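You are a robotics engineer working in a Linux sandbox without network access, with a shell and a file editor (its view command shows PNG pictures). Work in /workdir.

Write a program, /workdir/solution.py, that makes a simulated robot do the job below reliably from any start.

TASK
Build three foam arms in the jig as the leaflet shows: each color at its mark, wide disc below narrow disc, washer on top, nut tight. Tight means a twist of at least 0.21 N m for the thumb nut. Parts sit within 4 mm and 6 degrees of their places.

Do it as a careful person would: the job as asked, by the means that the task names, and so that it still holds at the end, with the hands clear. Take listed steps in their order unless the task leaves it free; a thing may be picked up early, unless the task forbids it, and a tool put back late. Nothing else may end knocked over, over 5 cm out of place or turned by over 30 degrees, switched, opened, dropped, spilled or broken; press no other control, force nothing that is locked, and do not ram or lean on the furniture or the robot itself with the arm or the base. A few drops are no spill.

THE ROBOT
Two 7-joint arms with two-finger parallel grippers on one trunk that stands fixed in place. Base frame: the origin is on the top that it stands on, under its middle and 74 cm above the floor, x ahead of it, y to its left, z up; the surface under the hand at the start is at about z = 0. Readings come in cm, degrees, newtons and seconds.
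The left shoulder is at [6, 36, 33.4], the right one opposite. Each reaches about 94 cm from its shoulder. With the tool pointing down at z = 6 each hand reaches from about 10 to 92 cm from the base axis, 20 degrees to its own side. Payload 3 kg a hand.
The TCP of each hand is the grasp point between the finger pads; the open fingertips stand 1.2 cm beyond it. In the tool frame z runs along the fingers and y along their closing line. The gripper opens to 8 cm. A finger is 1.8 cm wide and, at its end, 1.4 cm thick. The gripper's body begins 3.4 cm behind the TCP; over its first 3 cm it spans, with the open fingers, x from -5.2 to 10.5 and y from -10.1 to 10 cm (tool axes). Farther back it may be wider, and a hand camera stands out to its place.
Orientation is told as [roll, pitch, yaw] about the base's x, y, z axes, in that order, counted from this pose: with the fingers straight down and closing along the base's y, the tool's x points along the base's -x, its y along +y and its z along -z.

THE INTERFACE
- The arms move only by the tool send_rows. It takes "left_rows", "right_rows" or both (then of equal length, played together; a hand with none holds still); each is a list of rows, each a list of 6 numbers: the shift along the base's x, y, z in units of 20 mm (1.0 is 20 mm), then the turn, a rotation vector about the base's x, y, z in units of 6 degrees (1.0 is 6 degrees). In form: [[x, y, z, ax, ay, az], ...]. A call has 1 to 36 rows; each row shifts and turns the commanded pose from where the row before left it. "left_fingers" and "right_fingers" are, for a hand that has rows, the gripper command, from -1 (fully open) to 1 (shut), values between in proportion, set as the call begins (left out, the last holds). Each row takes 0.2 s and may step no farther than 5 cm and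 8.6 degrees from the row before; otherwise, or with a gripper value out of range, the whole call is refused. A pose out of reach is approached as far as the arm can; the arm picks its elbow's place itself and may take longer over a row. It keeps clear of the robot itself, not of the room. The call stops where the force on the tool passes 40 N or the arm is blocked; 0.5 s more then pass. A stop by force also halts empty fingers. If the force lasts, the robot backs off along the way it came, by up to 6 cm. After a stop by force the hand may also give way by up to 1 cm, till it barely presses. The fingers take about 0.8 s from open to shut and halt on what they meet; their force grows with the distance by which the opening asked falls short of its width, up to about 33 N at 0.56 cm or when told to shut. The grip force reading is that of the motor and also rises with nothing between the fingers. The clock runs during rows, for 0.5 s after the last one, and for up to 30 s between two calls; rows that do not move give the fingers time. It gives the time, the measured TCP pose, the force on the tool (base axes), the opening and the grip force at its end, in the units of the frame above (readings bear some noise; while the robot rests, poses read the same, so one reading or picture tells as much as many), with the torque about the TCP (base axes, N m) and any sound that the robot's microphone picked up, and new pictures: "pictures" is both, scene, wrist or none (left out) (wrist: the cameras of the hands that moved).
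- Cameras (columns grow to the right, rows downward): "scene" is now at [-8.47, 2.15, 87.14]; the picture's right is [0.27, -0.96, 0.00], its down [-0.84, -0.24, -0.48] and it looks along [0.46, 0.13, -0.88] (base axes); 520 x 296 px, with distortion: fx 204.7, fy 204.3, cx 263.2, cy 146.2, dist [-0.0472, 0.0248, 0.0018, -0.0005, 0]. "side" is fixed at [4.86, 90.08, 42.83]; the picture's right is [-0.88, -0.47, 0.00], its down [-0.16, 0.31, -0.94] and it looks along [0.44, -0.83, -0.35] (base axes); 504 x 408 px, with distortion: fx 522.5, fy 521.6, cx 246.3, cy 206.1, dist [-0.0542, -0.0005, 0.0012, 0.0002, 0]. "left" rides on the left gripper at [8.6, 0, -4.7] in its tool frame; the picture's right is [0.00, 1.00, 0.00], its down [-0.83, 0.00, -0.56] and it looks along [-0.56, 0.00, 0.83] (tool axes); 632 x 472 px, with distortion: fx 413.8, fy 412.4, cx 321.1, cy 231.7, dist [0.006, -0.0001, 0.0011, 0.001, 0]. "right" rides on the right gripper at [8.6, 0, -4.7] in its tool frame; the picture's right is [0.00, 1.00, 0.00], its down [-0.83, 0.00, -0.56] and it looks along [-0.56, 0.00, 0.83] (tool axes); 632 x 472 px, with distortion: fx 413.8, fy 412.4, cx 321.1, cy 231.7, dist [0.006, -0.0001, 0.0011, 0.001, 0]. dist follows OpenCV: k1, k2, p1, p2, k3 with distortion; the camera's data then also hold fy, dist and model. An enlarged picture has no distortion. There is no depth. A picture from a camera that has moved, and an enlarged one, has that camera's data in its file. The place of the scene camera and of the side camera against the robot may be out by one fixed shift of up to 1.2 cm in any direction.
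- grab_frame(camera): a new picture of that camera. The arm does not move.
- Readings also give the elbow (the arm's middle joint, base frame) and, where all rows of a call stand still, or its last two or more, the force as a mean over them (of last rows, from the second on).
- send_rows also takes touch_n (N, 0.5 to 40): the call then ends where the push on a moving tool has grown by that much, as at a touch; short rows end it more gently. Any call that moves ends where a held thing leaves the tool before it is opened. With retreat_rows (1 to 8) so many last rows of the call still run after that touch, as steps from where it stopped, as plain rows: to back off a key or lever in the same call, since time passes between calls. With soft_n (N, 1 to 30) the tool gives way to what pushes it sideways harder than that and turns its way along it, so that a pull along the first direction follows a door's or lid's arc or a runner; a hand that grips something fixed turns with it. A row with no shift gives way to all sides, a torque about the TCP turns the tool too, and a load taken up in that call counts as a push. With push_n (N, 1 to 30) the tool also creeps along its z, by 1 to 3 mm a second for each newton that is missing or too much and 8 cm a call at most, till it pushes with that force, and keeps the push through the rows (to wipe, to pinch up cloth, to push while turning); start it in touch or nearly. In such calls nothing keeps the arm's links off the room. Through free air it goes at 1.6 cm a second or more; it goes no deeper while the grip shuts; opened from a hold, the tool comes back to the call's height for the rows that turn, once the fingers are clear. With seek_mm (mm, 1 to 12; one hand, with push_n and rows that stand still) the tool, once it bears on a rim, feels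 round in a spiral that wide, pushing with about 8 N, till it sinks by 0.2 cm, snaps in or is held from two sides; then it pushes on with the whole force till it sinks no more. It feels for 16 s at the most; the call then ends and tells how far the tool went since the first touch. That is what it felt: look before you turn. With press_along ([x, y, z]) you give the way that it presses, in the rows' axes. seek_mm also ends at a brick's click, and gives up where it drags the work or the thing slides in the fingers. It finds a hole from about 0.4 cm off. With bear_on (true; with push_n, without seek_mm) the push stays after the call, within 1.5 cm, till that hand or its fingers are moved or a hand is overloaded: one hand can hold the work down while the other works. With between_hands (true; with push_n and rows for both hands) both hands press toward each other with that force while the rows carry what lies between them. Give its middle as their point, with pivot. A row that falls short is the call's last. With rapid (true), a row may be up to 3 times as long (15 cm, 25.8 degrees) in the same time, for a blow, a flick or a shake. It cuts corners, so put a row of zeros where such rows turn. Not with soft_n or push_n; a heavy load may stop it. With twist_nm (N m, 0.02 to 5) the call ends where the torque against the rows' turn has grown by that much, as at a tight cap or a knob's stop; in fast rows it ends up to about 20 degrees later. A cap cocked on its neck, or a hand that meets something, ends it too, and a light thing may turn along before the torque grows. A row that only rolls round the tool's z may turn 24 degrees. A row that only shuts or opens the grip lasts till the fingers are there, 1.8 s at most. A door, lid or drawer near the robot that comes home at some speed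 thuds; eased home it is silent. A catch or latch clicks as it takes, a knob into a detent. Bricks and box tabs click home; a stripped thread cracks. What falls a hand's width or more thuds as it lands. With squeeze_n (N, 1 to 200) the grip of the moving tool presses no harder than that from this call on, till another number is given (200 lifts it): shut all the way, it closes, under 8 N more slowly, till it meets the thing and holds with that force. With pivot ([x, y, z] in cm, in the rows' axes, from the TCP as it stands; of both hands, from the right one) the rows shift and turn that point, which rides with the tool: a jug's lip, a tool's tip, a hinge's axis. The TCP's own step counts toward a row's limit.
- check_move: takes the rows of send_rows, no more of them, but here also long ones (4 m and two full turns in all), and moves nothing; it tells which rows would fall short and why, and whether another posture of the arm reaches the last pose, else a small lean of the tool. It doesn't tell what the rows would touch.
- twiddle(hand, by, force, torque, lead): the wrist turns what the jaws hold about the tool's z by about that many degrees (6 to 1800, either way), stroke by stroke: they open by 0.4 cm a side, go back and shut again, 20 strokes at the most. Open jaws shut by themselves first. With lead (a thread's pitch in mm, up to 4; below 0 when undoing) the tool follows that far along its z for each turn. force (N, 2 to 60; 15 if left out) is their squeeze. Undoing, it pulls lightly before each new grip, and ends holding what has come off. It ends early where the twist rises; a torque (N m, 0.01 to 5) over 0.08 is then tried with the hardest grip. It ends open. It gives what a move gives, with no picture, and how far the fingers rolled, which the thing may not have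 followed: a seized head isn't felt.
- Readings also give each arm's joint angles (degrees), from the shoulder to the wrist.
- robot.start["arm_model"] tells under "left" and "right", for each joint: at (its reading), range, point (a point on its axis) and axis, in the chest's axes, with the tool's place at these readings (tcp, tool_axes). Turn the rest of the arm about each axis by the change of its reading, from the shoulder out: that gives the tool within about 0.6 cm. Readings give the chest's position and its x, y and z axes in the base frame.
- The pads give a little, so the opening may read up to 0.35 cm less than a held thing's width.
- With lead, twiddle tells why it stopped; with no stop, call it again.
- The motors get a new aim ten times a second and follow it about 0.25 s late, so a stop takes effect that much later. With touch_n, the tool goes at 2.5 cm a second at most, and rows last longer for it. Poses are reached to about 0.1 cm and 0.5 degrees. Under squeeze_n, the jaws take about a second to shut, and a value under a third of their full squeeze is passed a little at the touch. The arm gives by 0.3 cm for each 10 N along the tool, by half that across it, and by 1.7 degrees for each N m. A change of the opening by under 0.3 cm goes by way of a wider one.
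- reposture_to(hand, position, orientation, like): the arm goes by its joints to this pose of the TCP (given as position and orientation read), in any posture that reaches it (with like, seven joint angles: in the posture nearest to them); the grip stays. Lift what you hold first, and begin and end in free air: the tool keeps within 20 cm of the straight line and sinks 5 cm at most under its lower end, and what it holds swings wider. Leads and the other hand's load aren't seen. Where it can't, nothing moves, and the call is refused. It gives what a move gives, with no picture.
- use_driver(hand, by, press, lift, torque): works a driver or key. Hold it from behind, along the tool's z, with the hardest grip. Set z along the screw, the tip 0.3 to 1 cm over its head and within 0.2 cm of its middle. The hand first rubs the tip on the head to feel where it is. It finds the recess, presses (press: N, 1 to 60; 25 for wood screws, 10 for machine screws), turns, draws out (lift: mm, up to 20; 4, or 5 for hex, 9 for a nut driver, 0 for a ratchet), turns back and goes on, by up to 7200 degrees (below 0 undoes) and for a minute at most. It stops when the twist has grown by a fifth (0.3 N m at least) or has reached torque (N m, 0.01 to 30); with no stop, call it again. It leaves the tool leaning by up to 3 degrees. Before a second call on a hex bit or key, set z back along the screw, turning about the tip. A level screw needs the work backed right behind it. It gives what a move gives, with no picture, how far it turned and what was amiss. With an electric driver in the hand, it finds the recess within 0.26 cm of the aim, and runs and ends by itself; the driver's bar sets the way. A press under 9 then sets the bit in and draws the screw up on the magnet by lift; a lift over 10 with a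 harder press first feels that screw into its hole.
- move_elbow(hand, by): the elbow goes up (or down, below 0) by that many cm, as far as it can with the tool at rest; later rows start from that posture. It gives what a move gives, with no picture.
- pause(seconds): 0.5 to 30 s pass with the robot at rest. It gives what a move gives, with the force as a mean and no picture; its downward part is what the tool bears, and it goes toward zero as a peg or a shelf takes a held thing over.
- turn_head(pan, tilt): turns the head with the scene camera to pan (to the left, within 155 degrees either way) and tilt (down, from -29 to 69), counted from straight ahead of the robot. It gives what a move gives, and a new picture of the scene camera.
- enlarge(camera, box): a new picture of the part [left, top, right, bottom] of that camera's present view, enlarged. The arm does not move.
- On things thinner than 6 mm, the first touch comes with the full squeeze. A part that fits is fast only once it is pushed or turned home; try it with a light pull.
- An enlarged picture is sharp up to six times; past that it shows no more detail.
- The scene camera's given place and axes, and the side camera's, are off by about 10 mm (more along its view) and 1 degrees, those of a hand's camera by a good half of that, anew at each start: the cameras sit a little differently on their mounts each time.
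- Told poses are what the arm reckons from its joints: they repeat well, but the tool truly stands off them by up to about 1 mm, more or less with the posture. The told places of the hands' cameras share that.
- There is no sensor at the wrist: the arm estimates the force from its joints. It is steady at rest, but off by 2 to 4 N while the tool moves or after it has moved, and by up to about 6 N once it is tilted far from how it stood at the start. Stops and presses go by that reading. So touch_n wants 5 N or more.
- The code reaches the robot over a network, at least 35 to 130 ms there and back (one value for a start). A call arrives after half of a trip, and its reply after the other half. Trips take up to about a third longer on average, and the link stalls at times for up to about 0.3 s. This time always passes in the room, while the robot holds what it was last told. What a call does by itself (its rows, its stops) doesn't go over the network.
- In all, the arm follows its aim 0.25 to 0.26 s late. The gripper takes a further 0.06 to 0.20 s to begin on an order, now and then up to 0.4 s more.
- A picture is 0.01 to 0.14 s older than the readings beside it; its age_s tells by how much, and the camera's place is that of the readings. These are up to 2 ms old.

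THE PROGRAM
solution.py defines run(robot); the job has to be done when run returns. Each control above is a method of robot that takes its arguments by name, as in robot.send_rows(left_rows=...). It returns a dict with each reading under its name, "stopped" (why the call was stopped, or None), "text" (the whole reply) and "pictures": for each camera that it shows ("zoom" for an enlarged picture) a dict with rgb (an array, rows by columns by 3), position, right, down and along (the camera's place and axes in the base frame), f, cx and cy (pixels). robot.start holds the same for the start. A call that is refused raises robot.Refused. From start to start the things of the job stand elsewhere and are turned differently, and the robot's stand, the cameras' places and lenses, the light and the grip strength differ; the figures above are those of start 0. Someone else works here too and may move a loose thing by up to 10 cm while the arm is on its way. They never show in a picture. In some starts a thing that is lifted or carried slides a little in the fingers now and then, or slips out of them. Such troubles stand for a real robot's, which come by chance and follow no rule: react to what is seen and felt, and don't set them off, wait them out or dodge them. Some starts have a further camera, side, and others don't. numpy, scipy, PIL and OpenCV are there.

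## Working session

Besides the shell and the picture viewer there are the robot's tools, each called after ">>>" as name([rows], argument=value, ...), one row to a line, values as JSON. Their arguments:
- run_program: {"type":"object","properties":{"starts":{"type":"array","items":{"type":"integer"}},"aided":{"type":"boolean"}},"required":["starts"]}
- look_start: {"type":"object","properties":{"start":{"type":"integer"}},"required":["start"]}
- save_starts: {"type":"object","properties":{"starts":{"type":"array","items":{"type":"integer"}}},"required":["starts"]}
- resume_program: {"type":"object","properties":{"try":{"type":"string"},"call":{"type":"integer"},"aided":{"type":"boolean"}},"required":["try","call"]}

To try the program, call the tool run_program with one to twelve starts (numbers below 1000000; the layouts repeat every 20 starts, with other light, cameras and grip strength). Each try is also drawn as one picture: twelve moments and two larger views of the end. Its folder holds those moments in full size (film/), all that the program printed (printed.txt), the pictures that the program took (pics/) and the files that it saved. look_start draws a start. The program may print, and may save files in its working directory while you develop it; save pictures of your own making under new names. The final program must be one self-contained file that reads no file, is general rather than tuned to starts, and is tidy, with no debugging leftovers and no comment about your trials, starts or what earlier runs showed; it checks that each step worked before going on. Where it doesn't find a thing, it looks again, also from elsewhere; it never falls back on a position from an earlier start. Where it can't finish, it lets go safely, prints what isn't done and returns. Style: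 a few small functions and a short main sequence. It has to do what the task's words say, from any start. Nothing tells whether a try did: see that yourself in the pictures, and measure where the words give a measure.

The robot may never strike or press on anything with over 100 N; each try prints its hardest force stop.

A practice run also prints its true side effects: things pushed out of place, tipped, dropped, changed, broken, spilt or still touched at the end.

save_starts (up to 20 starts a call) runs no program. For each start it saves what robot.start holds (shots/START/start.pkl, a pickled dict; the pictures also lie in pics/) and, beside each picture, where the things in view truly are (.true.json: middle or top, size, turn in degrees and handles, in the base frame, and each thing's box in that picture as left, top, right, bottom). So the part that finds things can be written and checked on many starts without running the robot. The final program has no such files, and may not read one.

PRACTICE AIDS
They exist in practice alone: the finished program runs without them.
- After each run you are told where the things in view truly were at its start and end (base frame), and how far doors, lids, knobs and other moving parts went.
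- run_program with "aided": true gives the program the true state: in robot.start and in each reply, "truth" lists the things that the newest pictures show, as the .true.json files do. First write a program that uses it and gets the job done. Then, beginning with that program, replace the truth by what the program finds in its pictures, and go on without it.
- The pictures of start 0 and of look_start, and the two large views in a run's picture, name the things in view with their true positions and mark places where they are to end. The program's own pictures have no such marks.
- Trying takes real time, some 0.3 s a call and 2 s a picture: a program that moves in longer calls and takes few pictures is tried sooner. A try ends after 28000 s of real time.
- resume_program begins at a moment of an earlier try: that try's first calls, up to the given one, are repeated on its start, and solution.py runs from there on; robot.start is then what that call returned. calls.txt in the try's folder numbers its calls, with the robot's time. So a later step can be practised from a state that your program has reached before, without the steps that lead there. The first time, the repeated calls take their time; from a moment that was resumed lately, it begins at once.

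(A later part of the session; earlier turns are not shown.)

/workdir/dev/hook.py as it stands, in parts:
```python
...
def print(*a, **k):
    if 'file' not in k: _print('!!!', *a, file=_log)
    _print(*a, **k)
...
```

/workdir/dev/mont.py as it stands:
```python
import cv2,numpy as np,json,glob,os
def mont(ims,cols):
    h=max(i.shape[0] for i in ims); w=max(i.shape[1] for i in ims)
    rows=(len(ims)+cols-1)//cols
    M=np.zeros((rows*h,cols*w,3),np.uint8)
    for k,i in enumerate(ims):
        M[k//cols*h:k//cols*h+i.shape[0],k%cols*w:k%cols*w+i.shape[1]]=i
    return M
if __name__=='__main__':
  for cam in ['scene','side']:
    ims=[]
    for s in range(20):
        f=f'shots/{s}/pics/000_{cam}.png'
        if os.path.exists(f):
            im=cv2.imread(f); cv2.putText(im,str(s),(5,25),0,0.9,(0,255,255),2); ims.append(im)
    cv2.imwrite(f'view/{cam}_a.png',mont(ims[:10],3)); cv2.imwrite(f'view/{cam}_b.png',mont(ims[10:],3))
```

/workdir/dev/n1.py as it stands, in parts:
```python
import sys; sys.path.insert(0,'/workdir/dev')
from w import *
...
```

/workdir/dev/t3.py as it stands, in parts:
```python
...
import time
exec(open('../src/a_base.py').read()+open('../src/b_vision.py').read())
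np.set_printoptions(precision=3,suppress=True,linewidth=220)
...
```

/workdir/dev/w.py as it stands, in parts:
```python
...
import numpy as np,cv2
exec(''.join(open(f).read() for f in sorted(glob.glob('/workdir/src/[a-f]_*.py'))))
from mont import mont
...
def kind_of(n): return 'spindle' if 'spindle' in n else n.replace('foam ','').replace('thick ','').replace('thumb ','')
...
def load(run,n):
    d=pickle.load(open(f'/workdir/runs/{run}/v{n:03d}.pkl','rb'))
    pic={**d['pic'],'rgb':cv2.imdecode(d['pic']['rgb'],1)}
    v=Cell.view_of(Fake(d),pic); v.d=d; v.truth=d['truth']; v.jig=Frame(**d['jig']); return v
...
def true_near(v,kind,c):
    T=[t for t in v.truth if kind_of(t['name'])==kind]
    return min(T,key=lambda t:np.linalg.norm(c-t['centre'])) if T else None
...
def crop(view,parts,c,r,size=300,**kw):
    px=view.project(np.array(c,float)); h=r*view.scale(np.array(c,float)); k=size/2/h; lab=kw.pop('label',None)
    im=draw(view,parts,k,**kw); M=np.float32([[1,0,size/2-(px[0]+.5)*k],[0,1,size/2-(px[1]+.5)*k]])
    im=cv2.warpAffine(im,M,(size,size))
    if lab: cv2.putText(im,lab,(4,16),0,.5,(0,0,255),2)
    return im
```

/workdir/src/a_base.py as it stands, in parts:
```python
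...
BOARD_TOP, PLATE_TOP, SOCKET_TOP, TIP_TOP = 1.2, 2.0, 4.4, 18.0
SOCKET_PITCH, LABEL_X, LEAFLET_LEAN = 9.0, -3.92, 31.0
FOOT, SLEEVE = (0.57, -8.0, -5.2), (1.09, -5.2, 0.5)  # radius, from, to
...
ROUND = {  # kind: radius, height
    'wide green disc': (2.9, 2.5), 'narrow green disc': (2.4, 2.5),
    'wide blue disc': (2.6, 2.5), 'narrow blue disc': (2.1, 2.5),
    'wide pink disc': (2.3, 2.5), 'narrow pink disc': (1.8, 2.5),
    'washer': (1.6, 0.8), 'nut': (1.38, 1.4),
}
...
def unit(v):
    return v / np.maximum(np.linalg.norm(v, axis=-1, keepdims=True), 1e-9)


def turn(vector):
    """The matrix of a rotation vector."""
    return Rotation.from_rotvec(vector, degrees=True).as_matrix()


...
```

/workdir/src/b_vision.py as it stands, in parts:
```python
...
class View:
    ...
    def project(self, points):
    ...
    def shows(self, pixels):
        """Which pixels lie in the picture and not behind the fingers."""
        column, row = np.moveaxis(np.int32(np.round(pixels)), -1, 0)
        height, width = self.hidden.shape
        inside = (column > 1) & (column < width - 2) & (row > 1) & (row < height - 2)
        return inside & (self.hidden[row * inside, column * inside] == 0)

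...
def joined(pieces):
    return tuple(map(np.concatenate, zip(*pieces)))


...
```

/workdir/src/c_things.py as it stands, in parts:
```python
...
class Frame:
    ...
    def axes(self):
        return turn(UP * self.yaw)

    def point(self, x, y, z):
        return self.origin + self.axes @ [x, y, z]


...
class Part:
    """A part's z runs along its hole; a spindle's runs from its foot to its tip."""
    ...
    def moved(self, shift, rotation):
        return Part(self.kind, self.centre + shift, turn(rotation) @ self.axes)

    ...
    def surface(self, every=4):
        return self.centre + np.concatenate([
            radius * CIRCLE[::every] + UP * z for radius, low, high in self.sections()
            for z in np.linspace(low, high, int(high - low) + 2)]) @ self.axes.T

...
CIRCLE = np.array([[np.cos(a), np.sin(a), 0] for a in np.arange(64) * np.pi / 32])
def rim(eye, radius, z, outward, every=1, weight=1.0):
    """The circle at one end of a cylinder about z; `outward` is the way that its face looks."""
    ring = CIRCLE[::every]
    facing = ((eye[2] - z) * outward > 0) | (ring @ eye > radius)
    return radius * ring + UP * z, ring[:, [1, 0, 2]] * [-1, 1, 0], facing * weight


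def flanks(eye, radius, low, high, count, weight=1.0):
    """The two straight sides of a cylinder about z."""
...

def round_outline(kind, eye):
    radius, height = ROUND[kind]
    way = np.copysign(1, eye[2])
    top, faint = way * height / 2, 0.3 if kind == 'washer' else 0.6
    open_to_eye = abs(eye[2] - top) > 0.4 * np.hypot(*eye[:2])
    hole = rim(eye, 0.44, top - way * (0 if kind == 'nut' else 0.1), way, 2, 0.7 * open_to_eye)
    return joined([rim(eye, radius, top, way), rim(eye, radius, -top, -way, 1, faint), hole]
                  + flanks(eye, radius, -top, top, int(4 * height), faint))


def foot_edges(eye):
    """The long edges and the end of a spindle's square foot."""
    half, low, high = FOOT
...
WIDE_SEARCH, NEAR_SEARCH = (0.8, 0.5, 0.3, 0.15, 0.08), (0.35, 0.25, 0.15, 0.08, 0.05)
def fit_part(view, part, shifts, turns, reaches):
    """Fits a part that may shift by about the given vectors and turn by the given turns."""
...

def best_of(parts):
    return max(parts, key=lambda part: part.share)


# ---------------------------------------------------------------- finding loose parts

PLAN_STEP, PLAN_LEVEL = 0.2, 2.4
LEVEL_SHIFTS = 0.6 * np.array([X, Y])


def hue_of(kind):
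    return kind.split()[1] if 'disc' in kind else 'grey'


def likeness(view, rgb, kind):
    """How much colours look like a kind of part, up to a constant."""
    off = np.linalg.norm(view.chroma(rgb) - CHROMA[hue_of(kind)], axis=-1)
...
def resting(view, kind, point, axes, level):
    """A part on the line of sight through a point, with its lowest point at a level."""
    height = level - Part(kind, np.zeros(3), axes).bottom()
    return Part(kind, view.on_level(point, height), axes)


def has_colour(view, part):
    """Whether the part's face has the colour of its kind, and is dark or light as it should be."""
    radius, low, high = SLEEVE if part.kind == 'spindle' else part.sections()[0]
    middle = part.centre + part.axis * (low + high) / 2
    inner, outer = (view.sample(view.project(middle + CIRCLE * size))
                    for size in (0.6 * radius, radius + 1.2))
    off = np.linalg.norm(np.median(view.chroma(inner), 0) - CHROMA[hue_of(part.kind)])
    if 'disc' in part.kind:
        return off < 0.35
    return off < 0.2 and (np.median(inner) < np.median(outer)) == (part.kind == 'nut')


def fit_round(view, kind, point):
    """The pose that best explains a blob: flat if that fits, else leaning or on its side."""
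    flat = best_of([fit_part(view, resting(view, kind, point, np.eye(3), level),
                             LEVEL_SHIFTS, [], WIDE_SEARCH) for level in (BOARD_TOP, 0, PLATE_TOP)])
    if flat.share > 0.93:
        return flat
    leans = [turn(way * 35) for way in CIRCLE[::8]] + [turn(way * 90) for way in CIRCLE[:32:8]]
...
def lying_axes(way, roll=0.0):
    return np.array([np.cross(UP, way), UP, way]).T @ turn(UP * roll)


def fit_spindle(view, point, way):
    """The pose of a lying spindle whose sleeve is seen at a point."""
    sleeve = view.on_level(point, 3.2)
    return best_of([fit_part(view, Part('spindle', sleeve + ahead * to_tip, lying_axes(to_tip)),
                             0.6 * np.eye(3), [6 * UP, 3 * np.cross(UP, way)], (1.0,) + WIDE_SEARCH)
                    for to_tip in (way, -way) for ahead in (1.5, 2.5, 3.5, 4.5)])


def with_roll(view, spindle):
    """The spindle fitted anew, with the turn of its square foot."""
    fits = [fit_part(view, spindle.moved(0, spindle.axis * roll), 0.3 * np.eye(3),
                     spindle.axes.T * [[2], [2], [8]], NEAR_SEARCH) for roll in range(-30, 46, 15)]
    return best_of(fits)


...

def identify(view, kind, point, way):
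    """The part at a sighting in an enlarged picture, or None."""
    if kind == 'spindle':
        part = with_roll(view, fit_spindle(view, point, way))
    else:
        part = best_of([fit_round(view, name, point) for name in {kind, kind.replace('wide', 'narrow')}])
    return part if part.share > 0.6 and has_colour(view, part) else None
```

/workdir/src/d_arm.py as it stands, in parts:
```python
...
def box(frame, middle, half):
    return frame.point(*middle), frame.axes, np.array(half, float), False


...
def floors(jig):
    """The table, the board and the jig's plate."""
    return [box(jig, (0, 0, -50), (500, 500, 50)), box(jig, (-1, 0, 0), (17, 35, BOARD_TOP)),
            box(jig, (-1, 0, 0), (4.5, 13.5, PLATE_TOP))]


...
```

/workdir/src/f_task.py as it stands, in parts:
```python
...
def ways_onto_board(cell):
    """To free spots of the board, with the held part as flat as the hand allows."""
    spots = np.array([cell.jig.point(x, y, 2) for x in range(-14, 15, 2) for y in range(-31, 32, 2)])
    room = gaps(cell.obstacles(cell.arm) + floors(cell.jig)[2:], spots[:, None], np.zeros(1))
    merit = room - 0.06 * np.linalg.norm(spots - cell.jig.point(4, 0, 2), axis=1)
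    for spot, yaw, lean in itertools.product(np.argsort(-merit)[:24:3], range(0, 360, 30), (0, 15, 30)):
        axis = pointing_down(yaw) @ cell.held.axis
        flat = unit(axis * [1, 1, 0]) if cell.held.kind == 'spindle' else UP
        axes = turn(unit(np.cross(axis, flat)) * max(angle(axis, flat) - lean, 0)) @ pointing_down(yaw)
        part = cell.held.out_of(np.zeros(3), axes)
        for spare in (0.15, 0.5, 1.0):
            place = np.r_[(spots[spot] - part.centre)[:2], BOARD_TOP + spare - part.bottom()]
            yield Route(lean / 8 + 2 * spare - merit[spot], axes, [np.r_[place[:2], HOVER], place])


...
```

View /workdir/m.png

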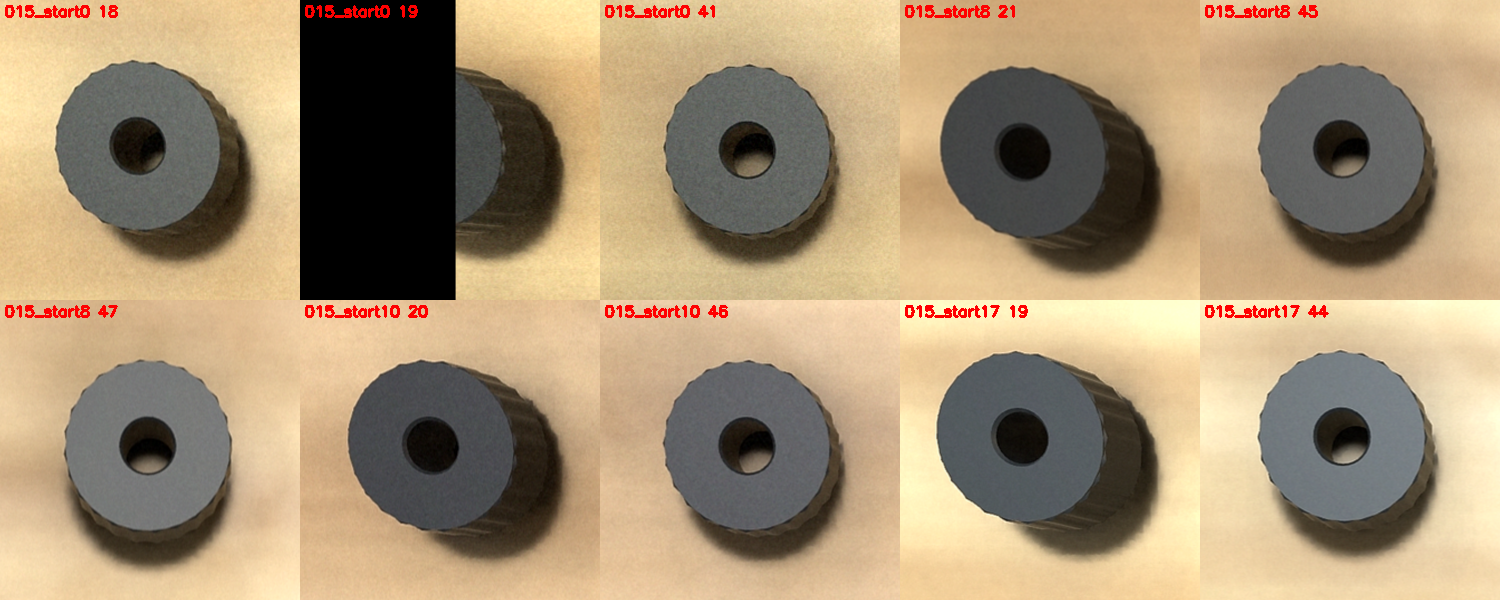

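```bash
cd /workdir && python3 - <<'E'
import re
def sub(f,a,b,n=1):
    s=open(f).read(); assert s.count(a)>=1,(f,a); s=s.replace(a,b) if n==0 else s.replace(a,b,n); open(f,'w').write(s)
A,C,D,Ee,F=['src/'+x for x in('a_base.py','c_things.py','d_arm.py','e_cell.py','f_task.py')]
sub(A,"'nut': (1.38, 1.4)","'nut': (1.41, 1.4)")
sub(A,"SOCKET_PITCH, LABEL_X,","""FLOORS = (  # the jig's plate, the board and the table: top, half depth, half width
    (PLATE_TOP, 4.5, 13.5), (BOARD_TOP, 17, 35), (0, 500, 500))
SOCKET_PITCH, LABEL_X,""")
sub(C,"""    top, faint = way * height / 2, 0.3 if kind == 'washer' else 0.6
    open_to_eye = abs(eye[2] - top) > 0.4 * np.hypot(*eye[:2])
    hole = rim(eye, 0.44, top - way * (0 if kind == 'nut' else 0.1), way, 2, 0.7 * open_to_eye)
    return joined([rim(eye, radius, top, way), rim(eye, radius, -top, -way, 1, faint), hole]
                  + flanks(eye, radius, -top, top, int(4 * height), faint))
""","""    top, faint = way * height / 2, {'washer': 0.3, 'nut': 0.15}.get(kind, 0.6)
    bore, sunk = (0.47, 0) if kind == 'nut' else (0.44, 0.1)
    open_to_eye = abs(eye[2] - top) > 0.4 * np.hypot(*eye[:2])
    return joined([rim(eye, radius, top, way), rim(eye, radius, -top, -way, 1, faint),
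                   rim(eye, bore, top - way * sunk, way, 2, 0.7 * open_to_eye)]
                  + flanks(eye, radius, -top, top, int(4 * height), max(faint, 0.3)))
""")
sub(C,"""    if 'disc' in part.kind:
        return off < 0.35
    return off < 0.2 and (np.median(inner) < np.median(outer)) == (part.kind == 'nut')


def fit_round(view, kind, point):
    \"\"\"The pose that best explains a blob: flat if that fits, else leaning or on its side.\"\"\"
    flat = best_of([fit_part(view, resting(view, kind, point, np.eye(3), level),
                             LEVEL_SHIFTS, [], WIDE_SEARCH) for level in (BOARD_TOP, 0, PLATE_TOP)])
    if flat.share > 0.93:
""","""    if part.kind in ('washer', 'nut'):
        return off < 0.2 and (np.median(inner) < np.median(outer)) == (part.kind == 'nut')
    return off < (0.25 if part.kind == 'spindle' else 0.35)


def levels_near(jig, point):
    \"\"\"The heights of the floors that a part seen at a point may lie on.\"\"\"
    x, y, _ = abs((point - jig.point(-1, 0, 0)) @ jig.axes)
    return {next(top for top, half_x, half_y in FLOORS if x < half_x + slack and y < half_y + slack)
            for slack in (-1, 2)}


def fit_round(view, kind, point, levels):
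    \"\"\"The pose that best explains a blob: flat if that fits, else leaning or on its side.\"\"\"
    flat = best_of([fit_part(view, resting(view, kind, point, np.eye(3), level),
                             LEVEL_SHIFTS, [], WIDE_SEARCH) for level in levels])
    if flat.share > 0.9:
""")
sub(C,"""def identify(view, kind, point, way):""","""def identify(view, jig, kind, point, way):""")
sub(C,"""        part = best_of([fit_round(view, name, point) for name in {kind, kind.replace('wide', 'narrow')}])
""","""        part = best_of([fit_round(view, name, point, levels_near(jig, point))
                        for name in {kind, kind.replace('wide', 'narrow')}])
""")
sub(D,"""    \"\"\"The table, the board and the jig's plate.\"\"\"
    return [box(jig, (0, 0, -50), (500, 500, 50)), box(jig, (-1, 0, 0), (17, 35, BOARD_TOP)),
            box(jig, (-1, 0, 0), (4.5, 13.5, PLATE_TOP))]
""","""    return [box(jig, (-1, 0, top - 50), (half_x, half_y, 50)) for top, half_x, half_y in FLOORS]
""")
sub(F,"floors(cell.jig)[2:]","floors(cell.jig)[:1]")
E
cat > dev/n2.py <<'E'
# re-run identify on the saved enlargements
import sys,re; sys.path.insert(0,'/workdir/dev')
from w import *
import w
rows=[]
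for run in sys.argv[1:]:
    for l in open(f'/workdir/runs/{run}/log.txt'):
        m=re.search(r'identify v(\d+) (.*?) \[(.*?)\] ->',l)
        if not m: continue
        n,kind,pt=int(m[1]),m[2],np.array(m[3].split(),float)
        v=load(run,n); way=Y
        if kind=='spindle': p=with_roll(v,fit_spindle(v,pt,way))
        else: p=best_of([fit_round(v,k,pt,levels_near(v.jig,pt)) for k in {kind,kind.replace('wide','narrow')}])
        t=true_near(v,p.kind,p.centre); e=np.linalg.norm(p.centre-t['centre']) if t else 99
        rows.append((p.kind.split()[-1],e<1,p.share,has_colour(v,p),p.tilt,e,run,n,t and t['tilt'],v.shows(v.project(p.surface())).mean()))
pickle.dump(rows,open('/tmp/rows.pkl','wb'))
for k in('spindle','disc','washer','nut'):
    T=[r for r in rows if r[0]==k and r[1]]; Fa=[r for r in rows if r[0]==k and not r[1] and r[3] and r[2]>.55]
    print(k,'true',len(T),'share pct',np.percentile([r[2] for r in T],[0,10,50]),'err max',max(r[5] for r in T).round(2))
    for r in T:
        if r[2]<.85 or not r[3] or r[5]>.35: print('   weak true  sh %.2f col %d tilt %.0f err %.2f %s v%d truetilt %s vis %.2f'%r[2:])
    for r in Fa: print('   FALSE sh %.2f col %d tilt %.0f err %.2f %s v%d truetilt %s vis %.2f'%r[2:])
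E
OMP_NUM_THREADS=1 timeout 560 python3 -u dev/n2.py 015_start0 015_start8 015_start10 015_start17
```

```text
spindle true 67 share pct [0.18 0.31 0.92] err max 0.95
   weak true  sh 0.54 col 1 tilt 89 err 0.08 015_start8 v14 truetilt 90 vis 1.00
   weak true  sh 0.73 col 1 tilt 90 err 0.20 015_start10 v14 truetilt 90 vis 1.00
   weak true  sh 0.85 col 1 tilt 89 err 0.06 015_start17 v12 truetilt 90 vis 1.00
   weak true  sh 0.28 col 1 tilt 89 err 0.61 015_start17 v87 truetilt 85 vis 1.00
   weak true  sh 0.20 col 1 tilt 90 err 0.95 015_start17 v111 truetilt 85 vis 1.00
   weak true  sh 0.19 col 1 tilt 89 err 0.82 015_start17 v137 truetilt 85 vis 1.00
   weak true  sh 0.40 col 1 tilt 89 err 0.95 015_start17 v185 truetilt 85 vis 0.58
   weak true  sh 0.19 col 1 tilt 89 err 0.77 015_start17 v201 truetilt 85 vis 1.00
   weak true  sh 0.33 col 1 tilt 90 err 0.76 015_start17 v203 truetilt 85 vis 1.00
   weak true  sh 0.29 col 1 tilt 89 err 0.85 015_start17 v226 truetilt 85 vis 0.80
   weak true  sh 0.28 col 1 tilt 90 err 0.24 015_start17 v252 truetilt 85 vis 1.00
   weak true  sh 0.18 col 1 tilt 88 err 0.88 015_start17 v253 truetilt 85 vis 1.00
   weak true  sh 0.35 col 1 tilt 89 err 0.68 015_start17 v294 truetilt 85 vis 1.00
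disc true 197 share pct [0.58 0.98 0.99] err max 0.89
   weak true  sh 0.63 col 1 tilt 4 err 0.57 015_start10 v147 truetilt 0 vis 0.70
   weak true  sh 1.00 col 1 tilt 1 err 0.65 015_start10 v619 truetilt 0 vis 0.19
   weak true  sh 0.62 col 1 tilt 36 err 0.89 015_start10 v621 truetilt 0 vis 0.53
   weak true  sh 0.58 col 1 tilt 30 err 0.79 015_start10 v659 truetilt 0 vis 0.62
   FALSE sh 0.62 col 1 tilt 36 err 1.39 015_start0 v23 truetilt 0 vis 0.50
   FALSE sh 0.65 col 1 tilt 21 err 14.93 015_start0 v27 truetilt 0 vis 0.50
   FALSE sh 0.66 col 1 tilt 37 err 21.26 015_start10 v104 truetilt 0 vis 0.44
   FALSE sh 0.63 col 1 tilt 24 err 21.74 015_start10 v207 truetilt 0 vis 0.42
   FALSE sh 0.60 col 1 tilt 0 err 17.77 015_start10 v317 truetilt 0 vis 0.42
   FALSE sh 0.63 col 1 tilt 24 err 18.56 015_start10 v394 truetilt 0 vis 0.50
   FALSE sh 0.61 col 1 tilt 46 err 1.45 015_start10 v470 truetilt 0 vis 0.47
   FALSE sh 0.64 col 1 tilt 23 err 18.54 015_start10 v548 truetilt 0 vis 0.42
   FALSE sh 0.67 col 1 tilt 24 err 21.71 015_start10 v834 truetilt 0 vis 0.42
washer true 117 share pct [0.44 0.68 0.98] err max 0.55
   weak true  sh 0.46 col 1 tilt 33 err 0.36 015_start10 v19 truetilt 45 vis 1.00
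   weak true  sh 0.45 col 1 tilt 29 err 0.55 015_start10 v83 truetilt 45 vis 1.00
   weak true  sh 0.44 col 1 tilt 32 err 0.38 015_start10 v131 truetilt 44 vis 1.00
   weak true  sh 0.47 col 1 tilt 28 err 0.53 015_start10 v189 truetilt 44 vis 1.00
   weak true  sh 0.45 col 1 tilt 31 err 0.34 015_start10 v267 truetilt 44 vis 1.00
   weak true  sh 0.46 col 1 tilt 32 err 0.39 015_start10 v344 truetilt 44 vis 1.00
   weak true  sh 0.44 col 1 tilt 32 err 0.36 015_start10 v420 truetilt 44 vis 1.00
   weak true  sh 0.45 col 1 tilt 32 err 0.36 015_start10 v496 truetilt 44 vis 1.00
   weak true  sh 0.68 col 1 tilt 27 err 0.54 015_start10 v602 truetilt 44 vis 1.00
   weak true  sh 0.56 col 1 tilt 80 err 0.50 015_start10 v674 truetilt 44 vis 1.00
   weak true  sh 0.46 col 1 tilt 32 err 0.38 015_start10 v713 truetilt 44 vis 1.00
   weak true  sh 0.67 col 1 tilt 27 err 0.52 015_start10 v816 truetilt 44 vis 1.00
   weak true  sh 0.55 col 1 tilt 80 err 0.46 015_start10 v885 truetilt 44 vis 1.00
   FALSE sh 0.61 col 1 tilt 84 err 12.15 015_start0 v36 truetilt 0 vis 1.00
   FALSE sh 0.60 col 1 tilt 84 err 12.00 015_start8 v41 truetilt 0 vis 1.00
   FALSE sh 0.80 col 1 tilt 89 err 18.83 015_start8 v43 truetilt 0 vis 0.56
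   FALSE sh 0.68 col 1 tilt 88 err 21.74 015_start10 v555 truetilt 0 vis 1.00
   FALSE sh 0.67 col 1 tilt 88 err 21.48 015_start10 v672 truetilt 0 vis 1.00
   FALSE sh 0.85 col 1 tilt 89 err 36.61 015_start10 v675 truetilt 44 vis 1.00
   FALSE sh 0.68 col 1 tilt 88 err 20.79 015_start10 v770 truetilt 44 vis 1.00
   FALSE sh 0.85 col 1 tilt 90 err 12.18 015_start17 v41 truetilt 0 vis 0.56
   FALSE sh 0.63 col 1 tilt 85 err 18.39 015_start17 v165 truetilt 0 vis 1.00
   FALSE sh 0.89 col 1 tilt 89 err 39.56 015_start17 v211 truetilt 0 vis 1.00
   FALSE sh 0.67 col 1 tilt 86 err 18.37 015_start17 v231 truetilt 0 vis 1.00
   FALSE sh 0.78 col 1 tilt 89 err 39.80 015_start17 v302 truetilt 0 vis 0.94
nut true 153 share pct [0.58 0.9  0.96] err max 0.99
   weak true  sh 0.80 col 1 tilt 3 err 0.73 015_start0 v19 truetilt 0 vis 0.50
   weak true  sh 0.58 col 0 tilt 0 err 0.99 015_start8 v66 truetilt 0 vis 0.56
   weak true  sh 0.70 col 0 tilt 0 err 0.88 015_start10 v310 truetilt 0 vis 0.44
   weak true  sh 0.75 col 0 tilt 9 err 0.94 015_start10 v388 truetilt 0 vis 0.50
   weak true  sh 0.70 col 0 tilt 0 err 0.85 015_start10 v677 truetilt 0 vis 0.42
   weak true  sh 0.87 col 1 tilt 18 err 0.35 015_start17 v96 truetilt 7 vis 1.00
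   weak true  sh 0.67 col 1 tilt 9 err 0.15 015_start17 v121 truetilt 0 vis 1.00
   weak true  sh 0.89 col 1 tilt 4 err 0.36 015_start17 v148 truetilt 0 vis 1.00
   FALSE sh 0.56 col 1 tilt 89 err 5.09 015_start0 v20 truetilt 0 vis 1.00
   FALSE sh 0.70 col 1 tilt 79 err 8.45 015_start0 v59 truetilt 0 vis 1.00
   FALSE sh 0.91 col 1 tilt 64 err 27.97 015_start0 v63 truetilt 0 vis 1.00
   FALSE sh 0.58 col 1 tilt 79 err 8.28 015_start0 v98 truetilt 0 vis 1.00
   FALSE sh 0.59 col 1 tilt 73 err 9.15 015_start8 v67 truetilt 0 vis 1.00
   FALSE sh 0.91 col 1 tilt 89 err 7.83 015_start8 v68 truetilt 0 vis 1.00
   FALSE sh 0.91 col 1 tilt 64 err 25.51 015_start8 v69 truetilt 0 vis 0.56
   FALSE sh 0.60 col 1 tilt 71 err 6.57 015_start10 v67 truetilt 0 vis 1.00
   FALSE sh 0.84 col 1 tilt 88 err 6.25 015_start10 v68 truetilt 0 vis 1.00
   FALSE sh 0.84 col 1 tilt 79 err 27.90 015_start10 v69 truetilt 0 vis 1.00
   FALSE sh 0.91 col 1 tilt 71 err 24.98 015_start10 v70 truetilt 0 vis 1.00
   FALSE sh 0.90 col 1 tilt 72 err 25.06 015_start10 v140 truetilt 0 vis 1.00
   FALSE sh 0.84 col 1 tilt 88 err 6.16 015_start10 v178 truetilt 0 vis 1.00
   FALSE sh 0.91 col 1 tilt 71 err 24.89 015_start10 v179 truetilt 0 vis 1.00
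   FALSE sh 0.87 col 1 tilt 79 err 27.91 015_start10 v180 truetilt 0 vis 1.00
   FALSE sh 0.90 col 1 tilt 72 err 25.00 015_start10 v200 truetilt 0 vis 1.00
   FALSE sh 0.59 col 1 tilt 78 err 8.92 015_start10 v217 truetilt 0 vis 1.00
   FALSE sh 0.91 col 1 tilt 85 err 24.69 015_start10 v218 truetilt 0 vis 1.00
   FALSE sh 0.91 col 1 tilt 78 err 6.14 015_start10 v219 truetilt 0 vis 1.00
   FALSE sh 0.92 col 1 tilt 78 err 5.22 015_start10 v220 truetilt 0 vis 1.00
   FALSE sh 0.91 col 1 tilt 89 err 12.47 015_start10 v234 truetilt 0 vis 1.00
   FALSE sh 0.84 col 1 tilt 88 err 12.23 015_start10 v238 truetilt 0 vis 1.00
   FALSE sh 0.61 col 1 tilt 56 err 6.38 015_start10 v256 truetilt 0 vis 1.00
   FALSE sh 0.61 col 1 tilt 78 err 8.98 015_start10 v257 truetilt 0 vis 1.00
   FALSE sh 0.57 col 1 tilt 79 err 9.42 015_start10 v275 truetilt 0 vis 1.00
   FALSE sh 0.65 col 1 tilt 71 err 6.65 015_start10 v311 truetilt 0 vis 1.00
   FALSE sh 0.83 col 1 tilt 88 err 6.15 015_start10 v312 truetilt 0 vis 1.00
   FALSE sh 0.91 col 1 tilt 71 err 24.98 015_start10 v313 truetilt 0 vis 1.00
   FALSE sh 0.91 col 1 tilt 79 err 27.91 015_start10 v314 truetilt 0 vis 1.00
   FALSE sh 0.55 col 1 tilt 78 err 6.40 015_start10 v331 truetilt 0 vis 1.00
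   FALSE sh 0.65 col 1 tilt 78 err 8.94 015_start10 v332 truetilt 0 vis 1.00
   FALSE sh 0.91 col 1 tilt 85 err 24.92 015_start10 v333 truetilt 0 vis 1.00
   FALSE sh 0.92 col 1 tilt 78 err 6.24 015_start10 v334 truetilt 0 vis 1.00
   FALSE sh 0.56 col 1 tilt 79 err 9.38 015_start10 v352 truetilt 0 vis 1.00
   FALSE sh 0.63 col 1 tilt 71 err 6.63 015_start10 v389 truetilt 0 vis 1.00
   FALSE sh 0.83 col 1 tilt 88 err 6.17 015_start10 v390 truetilt 0 vis 1.00
   FALSE sh 0.76 col 1 tilt 80 err 27.90 015_start10 v392 truetilt 0 vis 1.00
   FALSE sh 0.56 col 1 tilt 86 err 18.65 015_start10 v406 truetilt 0 vis 1.00
   FALSE sh 0.62 col 1 tilt 56 err 6.38 015_start10 v409 truetilt 0 vis 1.00
   FALSE sh 0.64 col 1 tilt 78 err 8.96 015_start10 v410 truetilt 0 vis 1.00
   FALSE sh 0.91 col 1 tilt 85 err 24.99 015_start10 v411 truetilt 0 vis 1.00
   FALSE sh 0.65 col 1 tilt 89 err 14.50 015_start10 v426 truetilt 0 vis 1.00
   FALSE sh 0.56 col 1 tilt 86 err 11.90 015_start10 v462 truetilt 0 vis 1.00
   FALSE sh 0.60 col 1 tilt 78 err 6.62 015_start10 v464 truetilt 0 vis 1.00
   FALSE sh 0.87 col 1 tilt 79 err 27.96 015_start10 v466 truetilt 0 vis 1.00
   FALSE sh 0.56 col 1 tilt 78 err 6.37 015_start10 v484 truetilt 0 vis 1.00
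   FALSE sh 0.65 col 1 tilt 78 err 8.94 015_start10 v485 truetilt 0 vis 1.00
   FALSE sh 0.90 col 1 tilt 85 err 25.02 015_start10 v486 truetilt 0 vis 1.00
   FALSE sh 0.59 col 1 tilt 86 err 11.93 015_start10 v539 truetilt 0 vis 1.00
   FALSE sh 0.83 col 1 tilt 88 err 6.20 015_start10 v542 truetilt 0 vis 1.00
   FALSE sh 0.92 col 1 tilt 79 err 27.87 015_start10 v543 truetilt 0 vis 1.00
   FALSE sh 0.58 col 1 tilt 56 err 6.23 015_start10 v565 truetilt 0 vis 1.00
   FALSE sh 0.65 col 1 tilt 78 err 8.96 015_start10 v566 truetilt 0 vis 1.00
   FALSE sh 0.91 col 1 tilt 85 err 24.95 015_start10 v567 truetilt 0 vis 1.00
   FALSE sh 0.84 col 1 tilt 88 err 12.47 015_start10 v589 truetilt 0 vis 1.00
   FALSE sh 0.58 col 1 tilt 56 err 6.37 015_start10 v590 truetilt 0 vis 1.00
   FALSE sh 0.60 col 1 tilt 69 err 34.44 015_start10 v606 truetilt 0 vis 0.92
   FALSE sh 0.61 col 1 tilt 78 err 6.28 015_start10 v630 truetilt 0 vis 1.00
   FALSE sh 0.59 col 1 tilt 78 err 8.94 015_start10 v631 truetilt 0 vis 1.00
   FALSE sh 0.90 col 1 tilt 85 err 24.67 015_start10 v632 truetilt 0 vis 1.00
   FALSE sh 0.90 col 1 tilt 78 err 6.21 015_start10 v633 truetilt 0 vis 1.00
   FALSE sh 0.92 col 1 tilt 78 err 5.18 015_start10 v634 truetilt 0 vis 1.00
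   FALSE sh 0.91 col 1 tilt 89 err 12.50 015_start10 v649 truetilt 0 vis 1.00
   FALSE sh 0.86 col 1 tilt 88 err 12.25 015_start10 v651 truetilt 0 vis 1.00
   FALSE sh 0.61 col 1 tilt 56 err 9.02 015_start10 v652 truetilt 0 vis 1.00
   FALSE sh 0.71 col 1 tilt 69 err 31.58 015_start10 v662 truetilt 0 vis 1.00
   FALSE sh 0.90 col 1 tilt 75 err 26.96 015_start10 v664 truetilt 0 vis 1.00
   FALSE sh 0.58 col 1 tilt 77 err 9.16 015_start10 v680 truetilt 0 vis 1.00
   FALSE sh 0.90 col 1 tilt 67 err 30.04 015_start10 v684 truetilt 0 vis 1.00
   FALSE sh 0.84 col 1 tilt 88 err 6.25 015_start10 v758 truetilt 0 vis 1.00
   FALSE sh 0.81 col 1 tilt 79 err 27.93 015_start10 v759 truetilt 0 vis 1.00
   FALSE sh 0.65 col 1 tilt 90 err 9.08 015_start10 v782 truetilt 0 vis 1.00
   FALSE sh 0.61 col 1 tilt 89 err 24.68 015_start10 v783 truetilt 0 vis 1.00
   FALSE sh 0.87 col 1 tilt 87 err 12.63 015_start10 v797 truetilt 0 vis 1.00
   FALSE sh 0.63 col 1 tilt 84 err 12.61 015_start10 v803 truetilt 0 vis 1.00
   FALSE sh 0.80 col 1 tilt 54 err 61.54 015_start10 v819 truetilt 0 vis 1.00
   FALSE sh 0.71 col 1 tilt 65 err 34.15 015_start10 v821 truetilt 0 vis 1.00
   FALSE sh 0.78 col 1 tilt 57 err 62.07 015_start10 v822 truetilt 0 vis 1.00
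   FALSE sh 0.80 col 1 tilt 57 err 65.39 015_start10 v824 truetilt 0 vis 1.00
   FALSE sh 0.55 col 1 tilt 66 err 9.66 015_start10 v825 truetilt 0 vis 0.88
   FALSE sh 0.61 col 1 tilt 78 err 6.35 015_start10 v842 truetilt 0 vis 1.00
   FALSE sh 0.58 col 1 tilt 78 err 8.96 015_start10 v843 truetilt 0 vis 1.00
   FALSE sh 0.91 col 1 tilt 85 err 24.69 015_start10 v844 truetilt 0 vis 1.00
   FALSE sh 0.91 col 1 tilt 78 err 6.24 015_start10 v845 truetilt 0 vis 1.00
   FALSE sh 0.92 col 1 tilt 78 err 5.20 015_start10 v846 truetilt 0 vis 1.00
   FALSE sh 0.67 col 1 tilt 89 err 12.49 015_start10 v860 truetilt 0 vis 1.00
   FALSE sh 0.85 col 1 tilt 88 err 12.24 015_start10 v864 truetilt 0 vis 1.00
   FALSE sh 0.66 col 1 tilt 66 err 31.40 015_start10 v874 truetilt 0 vis 1.00
   FALSE sh 0.90 col 1 tilt 75 err 26.21 015_start10 v876 truetilt 0 vis 0.52
   FALSE sh 0.90 col 1 tilt 75 err 27.32 015_start10 v877 truetilt 0 vis 1.00
   FALSE sh 0.90 col 1 tilt 67 err 29.95 015_start10 v891 truetilt 0 vis 1.00
   FALSE sh 0.62 col 1 tilt 82 err 20.65 015_start17 v49 truetilt 0 vis 1.00
   FALSE sh 0.84 col 1 tilt 89 err 7.80 015_start17 v63 truetilt 0 vis 1.00
   FALSE sh 0.88 col 1 tilt 90 err 16.07 015_start17 v98 truetilt 0 vis 1.00
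   FALSE sh 0.84 col 1 tilt 84 err 6.99 015_start17 v150 truetilt 0 vis 1.00
   FALSE sh 0.61 col 1 tilt 85 err 5.73 015_start17 v172 truetilt 0 vis 1.00
   FALSE sh 0.64 col 1 tilt 90 err 18.17 015_start17 v177 truetilt 0 vis 1.00
   FALSE sh 0.82 col 1 tilt 89 err 11.24 015_start17 v195 truetilt 0 vis 1.00
   FALSE sh 0.57 col 1 tilt 89 err 19.55 015_start17 v218 truetilt 0 vis 1.00
   FALSE sh 0.61 col 1 tilt 78 err 9.16 015_start17 v219 truetilt 0 vis 1.00
   FALSE sh 0.60 col 1 tilt 90 err 23.38 015_start17 v220 truetilt 0 vis 1.00
   FALSE sh 0.62 col 1 tilt 85 err 5.74 015_start17 v238 truetilt 0 vis 1.00
   FALSE sh 0.65 col 1 tilt 79 err 9.98 015_start17 v239 truetilt 0 vis 1.00
   FALSE sh 0.84 col 1 tilt 84 err 6.95 015_start17 v266 truetilt 0 vis 1.00
   FALSE sh 0.82 col 1 tilt 89 err 11.24 015_start17 v288 truetilt 0 vis 1.00
   FALSE sh 0.64 col 1 tilt 77 err 9.19 015_start17 v309 truetilt 0 vis 1.00
   FALSE sh 0.63 col 1 tilt 87 err 19.57 015_start17 v310 truetilt 0 vis 1.00
```

```bash
cd /workdir && cat > dev/n1.py <<'E'
import sys,re; sys.path.insert(0,'/workdir/dev')
from w import *
def sight(run,n):
    for l in open(f'/workdir/runs/{run}/log.txt'):
        m=re.search(r'identify v%d (.*?) \[(.*?)\] ->'%n,l)
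        if m: return m[1],np.array(m[2].split(),float)
if __name__=='__main__':
  ims=[]
  for run,n in (('015_start10',19),('015_start10',602),('015_start10',674),('015_start8',14),('015_start10',14),('015_start0',63),('015_start8',68),('015_start17',211)):
    v=load(run,n); kind,pt=sight(run,n)
    p=with_roll(v,fit_spindle(v,pt,Y)) if kind=='spindle' else fit_round(v,kind,pt,levels_near(v.jig,pt))
    ims.append(crop(v,[p],p.centre,9 if kind=='spindle' else 3.2,380,gain=1.3,label=f'{run} {n} {p.share:.2f}'))
  cv2.imwrite('/workdir/m.png',mont(ims,4))
E
OMP_NUM_THREADS=1 python3 -u dev/n1.py
```

```text
(no output)
```

View /workdir/m.png

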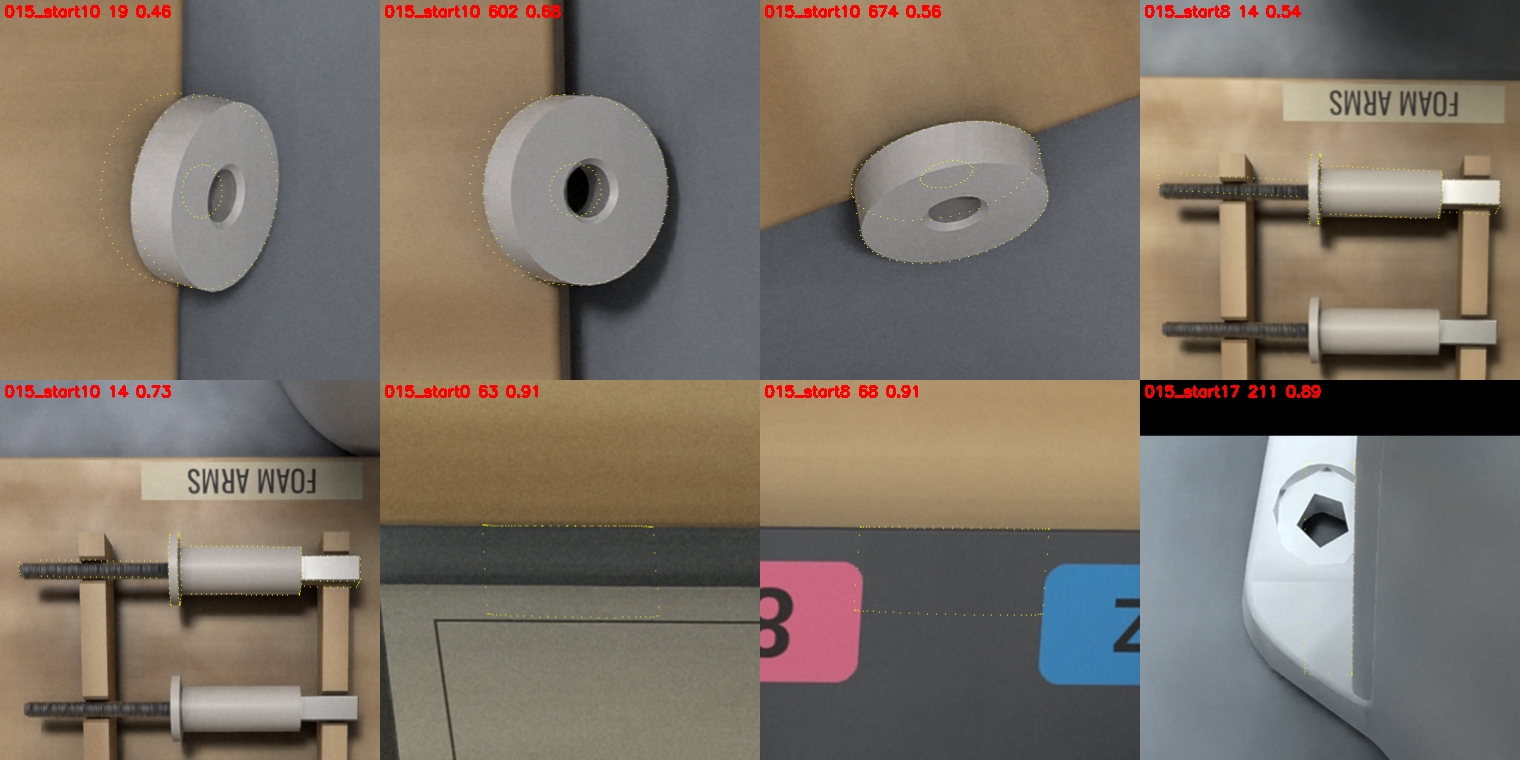

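```bash
cd /workdir && cat > dev/ed.py <<'E'
A,B,C,D,Ee,F=['/workdir/src/'+x for x in('a_base.py','b_vision.py','c_things.py','d_arm.py','e_cell.py','f_task.py')]
def sub(f,a,b,n=1):
    s=open(f).read(); assert s.count(a)>=1,(f,a); s=s.replace(a,b) if n==0 else s.replace(a,b,n); open(f,'w').write(s)
def redef(f,name,new):
    """replace a top-level def/class by name"""
    import re
    s=open(f).read(); m=re.search(r'^(def|class) %s\b.*?(?=^\S|\Z)'%name,s,re.S|re.M); assert m,name
    tail=len(m[0])-len(m[0].rstrip('\n'))
    open(f,'w').write(s[:m.start()]+(new.strip('\n')+'\n'*tail if new else '')+s[m.end():])
E
python3 - <<'E'
import sys; sys.path.insert(0,'/workdir/dev')
from ed import *
redef(C,'round_outline','''
def round_outline(kind, eye):
    """Both rims, the sides and the hole; seen from above, the lower edges fade into shadow."""
    radius, height = ROUND[kind]
    way = np.copysign(1, eye[2])
    top, (bore, sunk) = way * height / 2, (0.47, 0) if kind == 'nut' else (0.44, 0.1)
    open_to_eye = abs(eye[2] - top) > 0.55 * np.hypot(*eye[:2])
    faint = {'washer': 0.3, 'nut': 0.15}.get(kind, 0.6) if open_to_eye else 1
    return joined([rim(eye, radius, top, way), rim(eye, radius, -top, -way, 1, faint),
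                   rim(eye, bore, top - way * sunk, way, 2, 0.7 * open_to_eye)]
                  + flanks(eye, radius, -top, top, 14, faint * (0.7 if open_to_eye else 2)))
''')
redef(C,'best_of','''
def best_of(parts):
    return max(parts, key=lambda part: part.share)


def polished(view, part, shift, tilt):
    """A doubtful fit, or the best of those begun at random around it."""
    random = np.random.default_rng(0)
    for _ in range(16):
        if not 0.35 < part.share < 0.88 or not has_colour(view, part):
            break
        shifts, turns = shift * np.eye(3), tilt * part.axes.T[:2]
        trial = part.moved(random.normal(size=3) @ shifts, random.normal(size=2) @ turns)
        part = best_of([part, fit_part(view, trial, shifts, turns, WIDE_SEARCH[1:])])
    return part
''')
redef(C,'fit_round','''
def fit_round(view, kind, point, levels):
    """The pose that best explains a blob: flat if that fits, else leaning or on its side."""
    flat = best_of([fit_part(view, resting(view, kind, point, np.eye(3), level),
                             LEVEL_SHIFTS, [], WIDE_SEARCH) for level in levels])
    if flat.share > 0.9:
        return flat
    leans = ([np.eye(3)] + [turn(way * lean) for way in CIRCLE[::8] for lean in (25, 50)]
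             + [turn(way * 90) for way in CIRCLE[:32:8]])
    fits = [fit_part(view, resting(view, kind, point, axes, 0.5), np.diag([0.6, 0.6, 0.5]),
                     15 * axes.T[:2], WIDE_SEARCH) for axes in leans]
    tilted = best_of([polished(view, part, 0.35, 12) for part in sorted(fits, key=lambda part: -part.share)[:2]])
    return tilted if tilted.share > max(flat.share + 0.06, 0.75) else flat
''')
sub(C,"part = with_roll(view, fit_spindle(view, point, way))","part = with_roll(view, polished(view, fit_spindle(view, point, way), 0.3, 2))")
sub(C,"part.share > 0.6 and has_colour","part.share > 0.68 and has_colour")
E
cat > dev/n2.py <<'E'
# re-run identify on the saved enlargements (distinct sightings only)
import sys,re; sys.path.insert(0,'/workdir/dev')
from w import *
rows=[]; t0=time.process_time(); cnt=0
for run in sys.argv[1:]:
    seen=[]
    for l in open(f'/workdir/runs/{run}/log.txt'):
        m=re.search(r'identify v(\d+) (.*?) \[(.*?)\] ->',l)
        if not m: continue
        n,kind,pt=int(m[1]),m[2],np.array(m[3].split(),float)
        v=load(run,n)
        if any(k==kind and np.linalg.norm(p-pt)<.7 and np.linalg.norm(e-v.eye)<3 for k,p,e in seen): continue
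        seen.append((kind,pt,v.eye)); cnt+=1
        p=identify(v,v.jig,kind,pt,Y)
        names={kind,kind.replace('wide','narrow')}
        T=[t for t in v.truth if kind_of(t['name']) in names and np.linalg.norm(np.cross(t['centre']-v.eye,unit(pt-v.eye)))<(6 if kind=='spindle' else 1.2)]
        if p is not None and v.shows(v.project(p.surface())).mean()<.95: continue
        if p is None:
            if T and v.shows(v.project(Part(kind_of(T[0]['name']),np.array(T[0]['centre']),lying_axes(Y) if kind=='spindle' else np.eye(3)).surface())).all(): print('missed',kind,run,n,'truetilt',T[0]['tilt'])
            continue
        t=true_near(v,p.kind,p.centre); e=np.linalg.norm(p.centre-t['centre']) if t else 99
        rows.append((p.kind.split()[-1],e<1,p.share,p.tilt,e,run,n,t and t['tilt']))
for k in('spindle','disc','washer','nut'):
    T=[r for r in rows if r[0]==k and r[1]]; Fa=[r for r in rows if r[0]==k and not r[1]]
    print(k,'true',len(T),'share pct',np.percentile([r[2] for r in T],[0,10,50]),'false',len(Fa))
    for r in [r for r in T if r[2]<.8 or r[4]>.35][:8]: print('   weak true  sh %.2f tilt %.0f err %.2f %s v%d truetilt %s'%r[2:])
    for r in sorted(Fa,key=lambda r:-r[2])[:8]: print('   FALSE sh %.2f tilt %.0f err %.2f %s v%d truetilt %s'%r[2:])
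print('cpu per sighting',(time.process_time()-t0)/cnt,cnt)
E
(OMP_NUM_THREADS=1 timeout 560 python3 -u dev/n2.py 015_start0 015_start8 015_start17 > /tmp/o1 2>&1 &
OMP_NUM_THREADS=1 timeout 560 python3 -u dev/n2.py 015_start10 >/tmp/o2 2>&1; wait); tail -40 /tmp/o1; tail -40 /tmp/o2
```

```text
missed spindle 015_start17 15 truetilt 90
missed spindle 015_start17 85 truetilt 85
missed spindle 015_start17 87 truetilt 85
missed spindle 015_start17 112 truetilt 85
missed spindle 015_start17 137 truetilt 85
missed spindle 015_start17 201 truetilt 85
missed spindle 015_start17 203 truetilt 85
missed spindle 015_start17 206 truetilt 0
spindle true 10 share pct [0.88 0.9  0.91] false 0
disc true 27 share pct [0.97 0.98 0.99] false 0
washer true 16 share pct [0.94 0.96 0.98] false 0
nut true 26 share pct [0.88 0.92 0.95] false 0
   weak true  sh 0.88 tilt 16 err 0.43 015_start17 v96 truetilt 7
cpu per sighting 0.3165871590909091 242
missed spindle 015_start10 244 truetilt 0
missed spindle 015_start10 688 truetilt 0
spindle true 7 share pct [0.89 0.9  0.92] false 0
disc true 22 share pct [0.98 0.99 0.99] false 0
washer true 19 share pct [0.93 0.94 0.97] false 0
nut true 19 share pct [0.9  0.93 0.96] false 0
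cpu per sighting 0.34713864547499995 240
```

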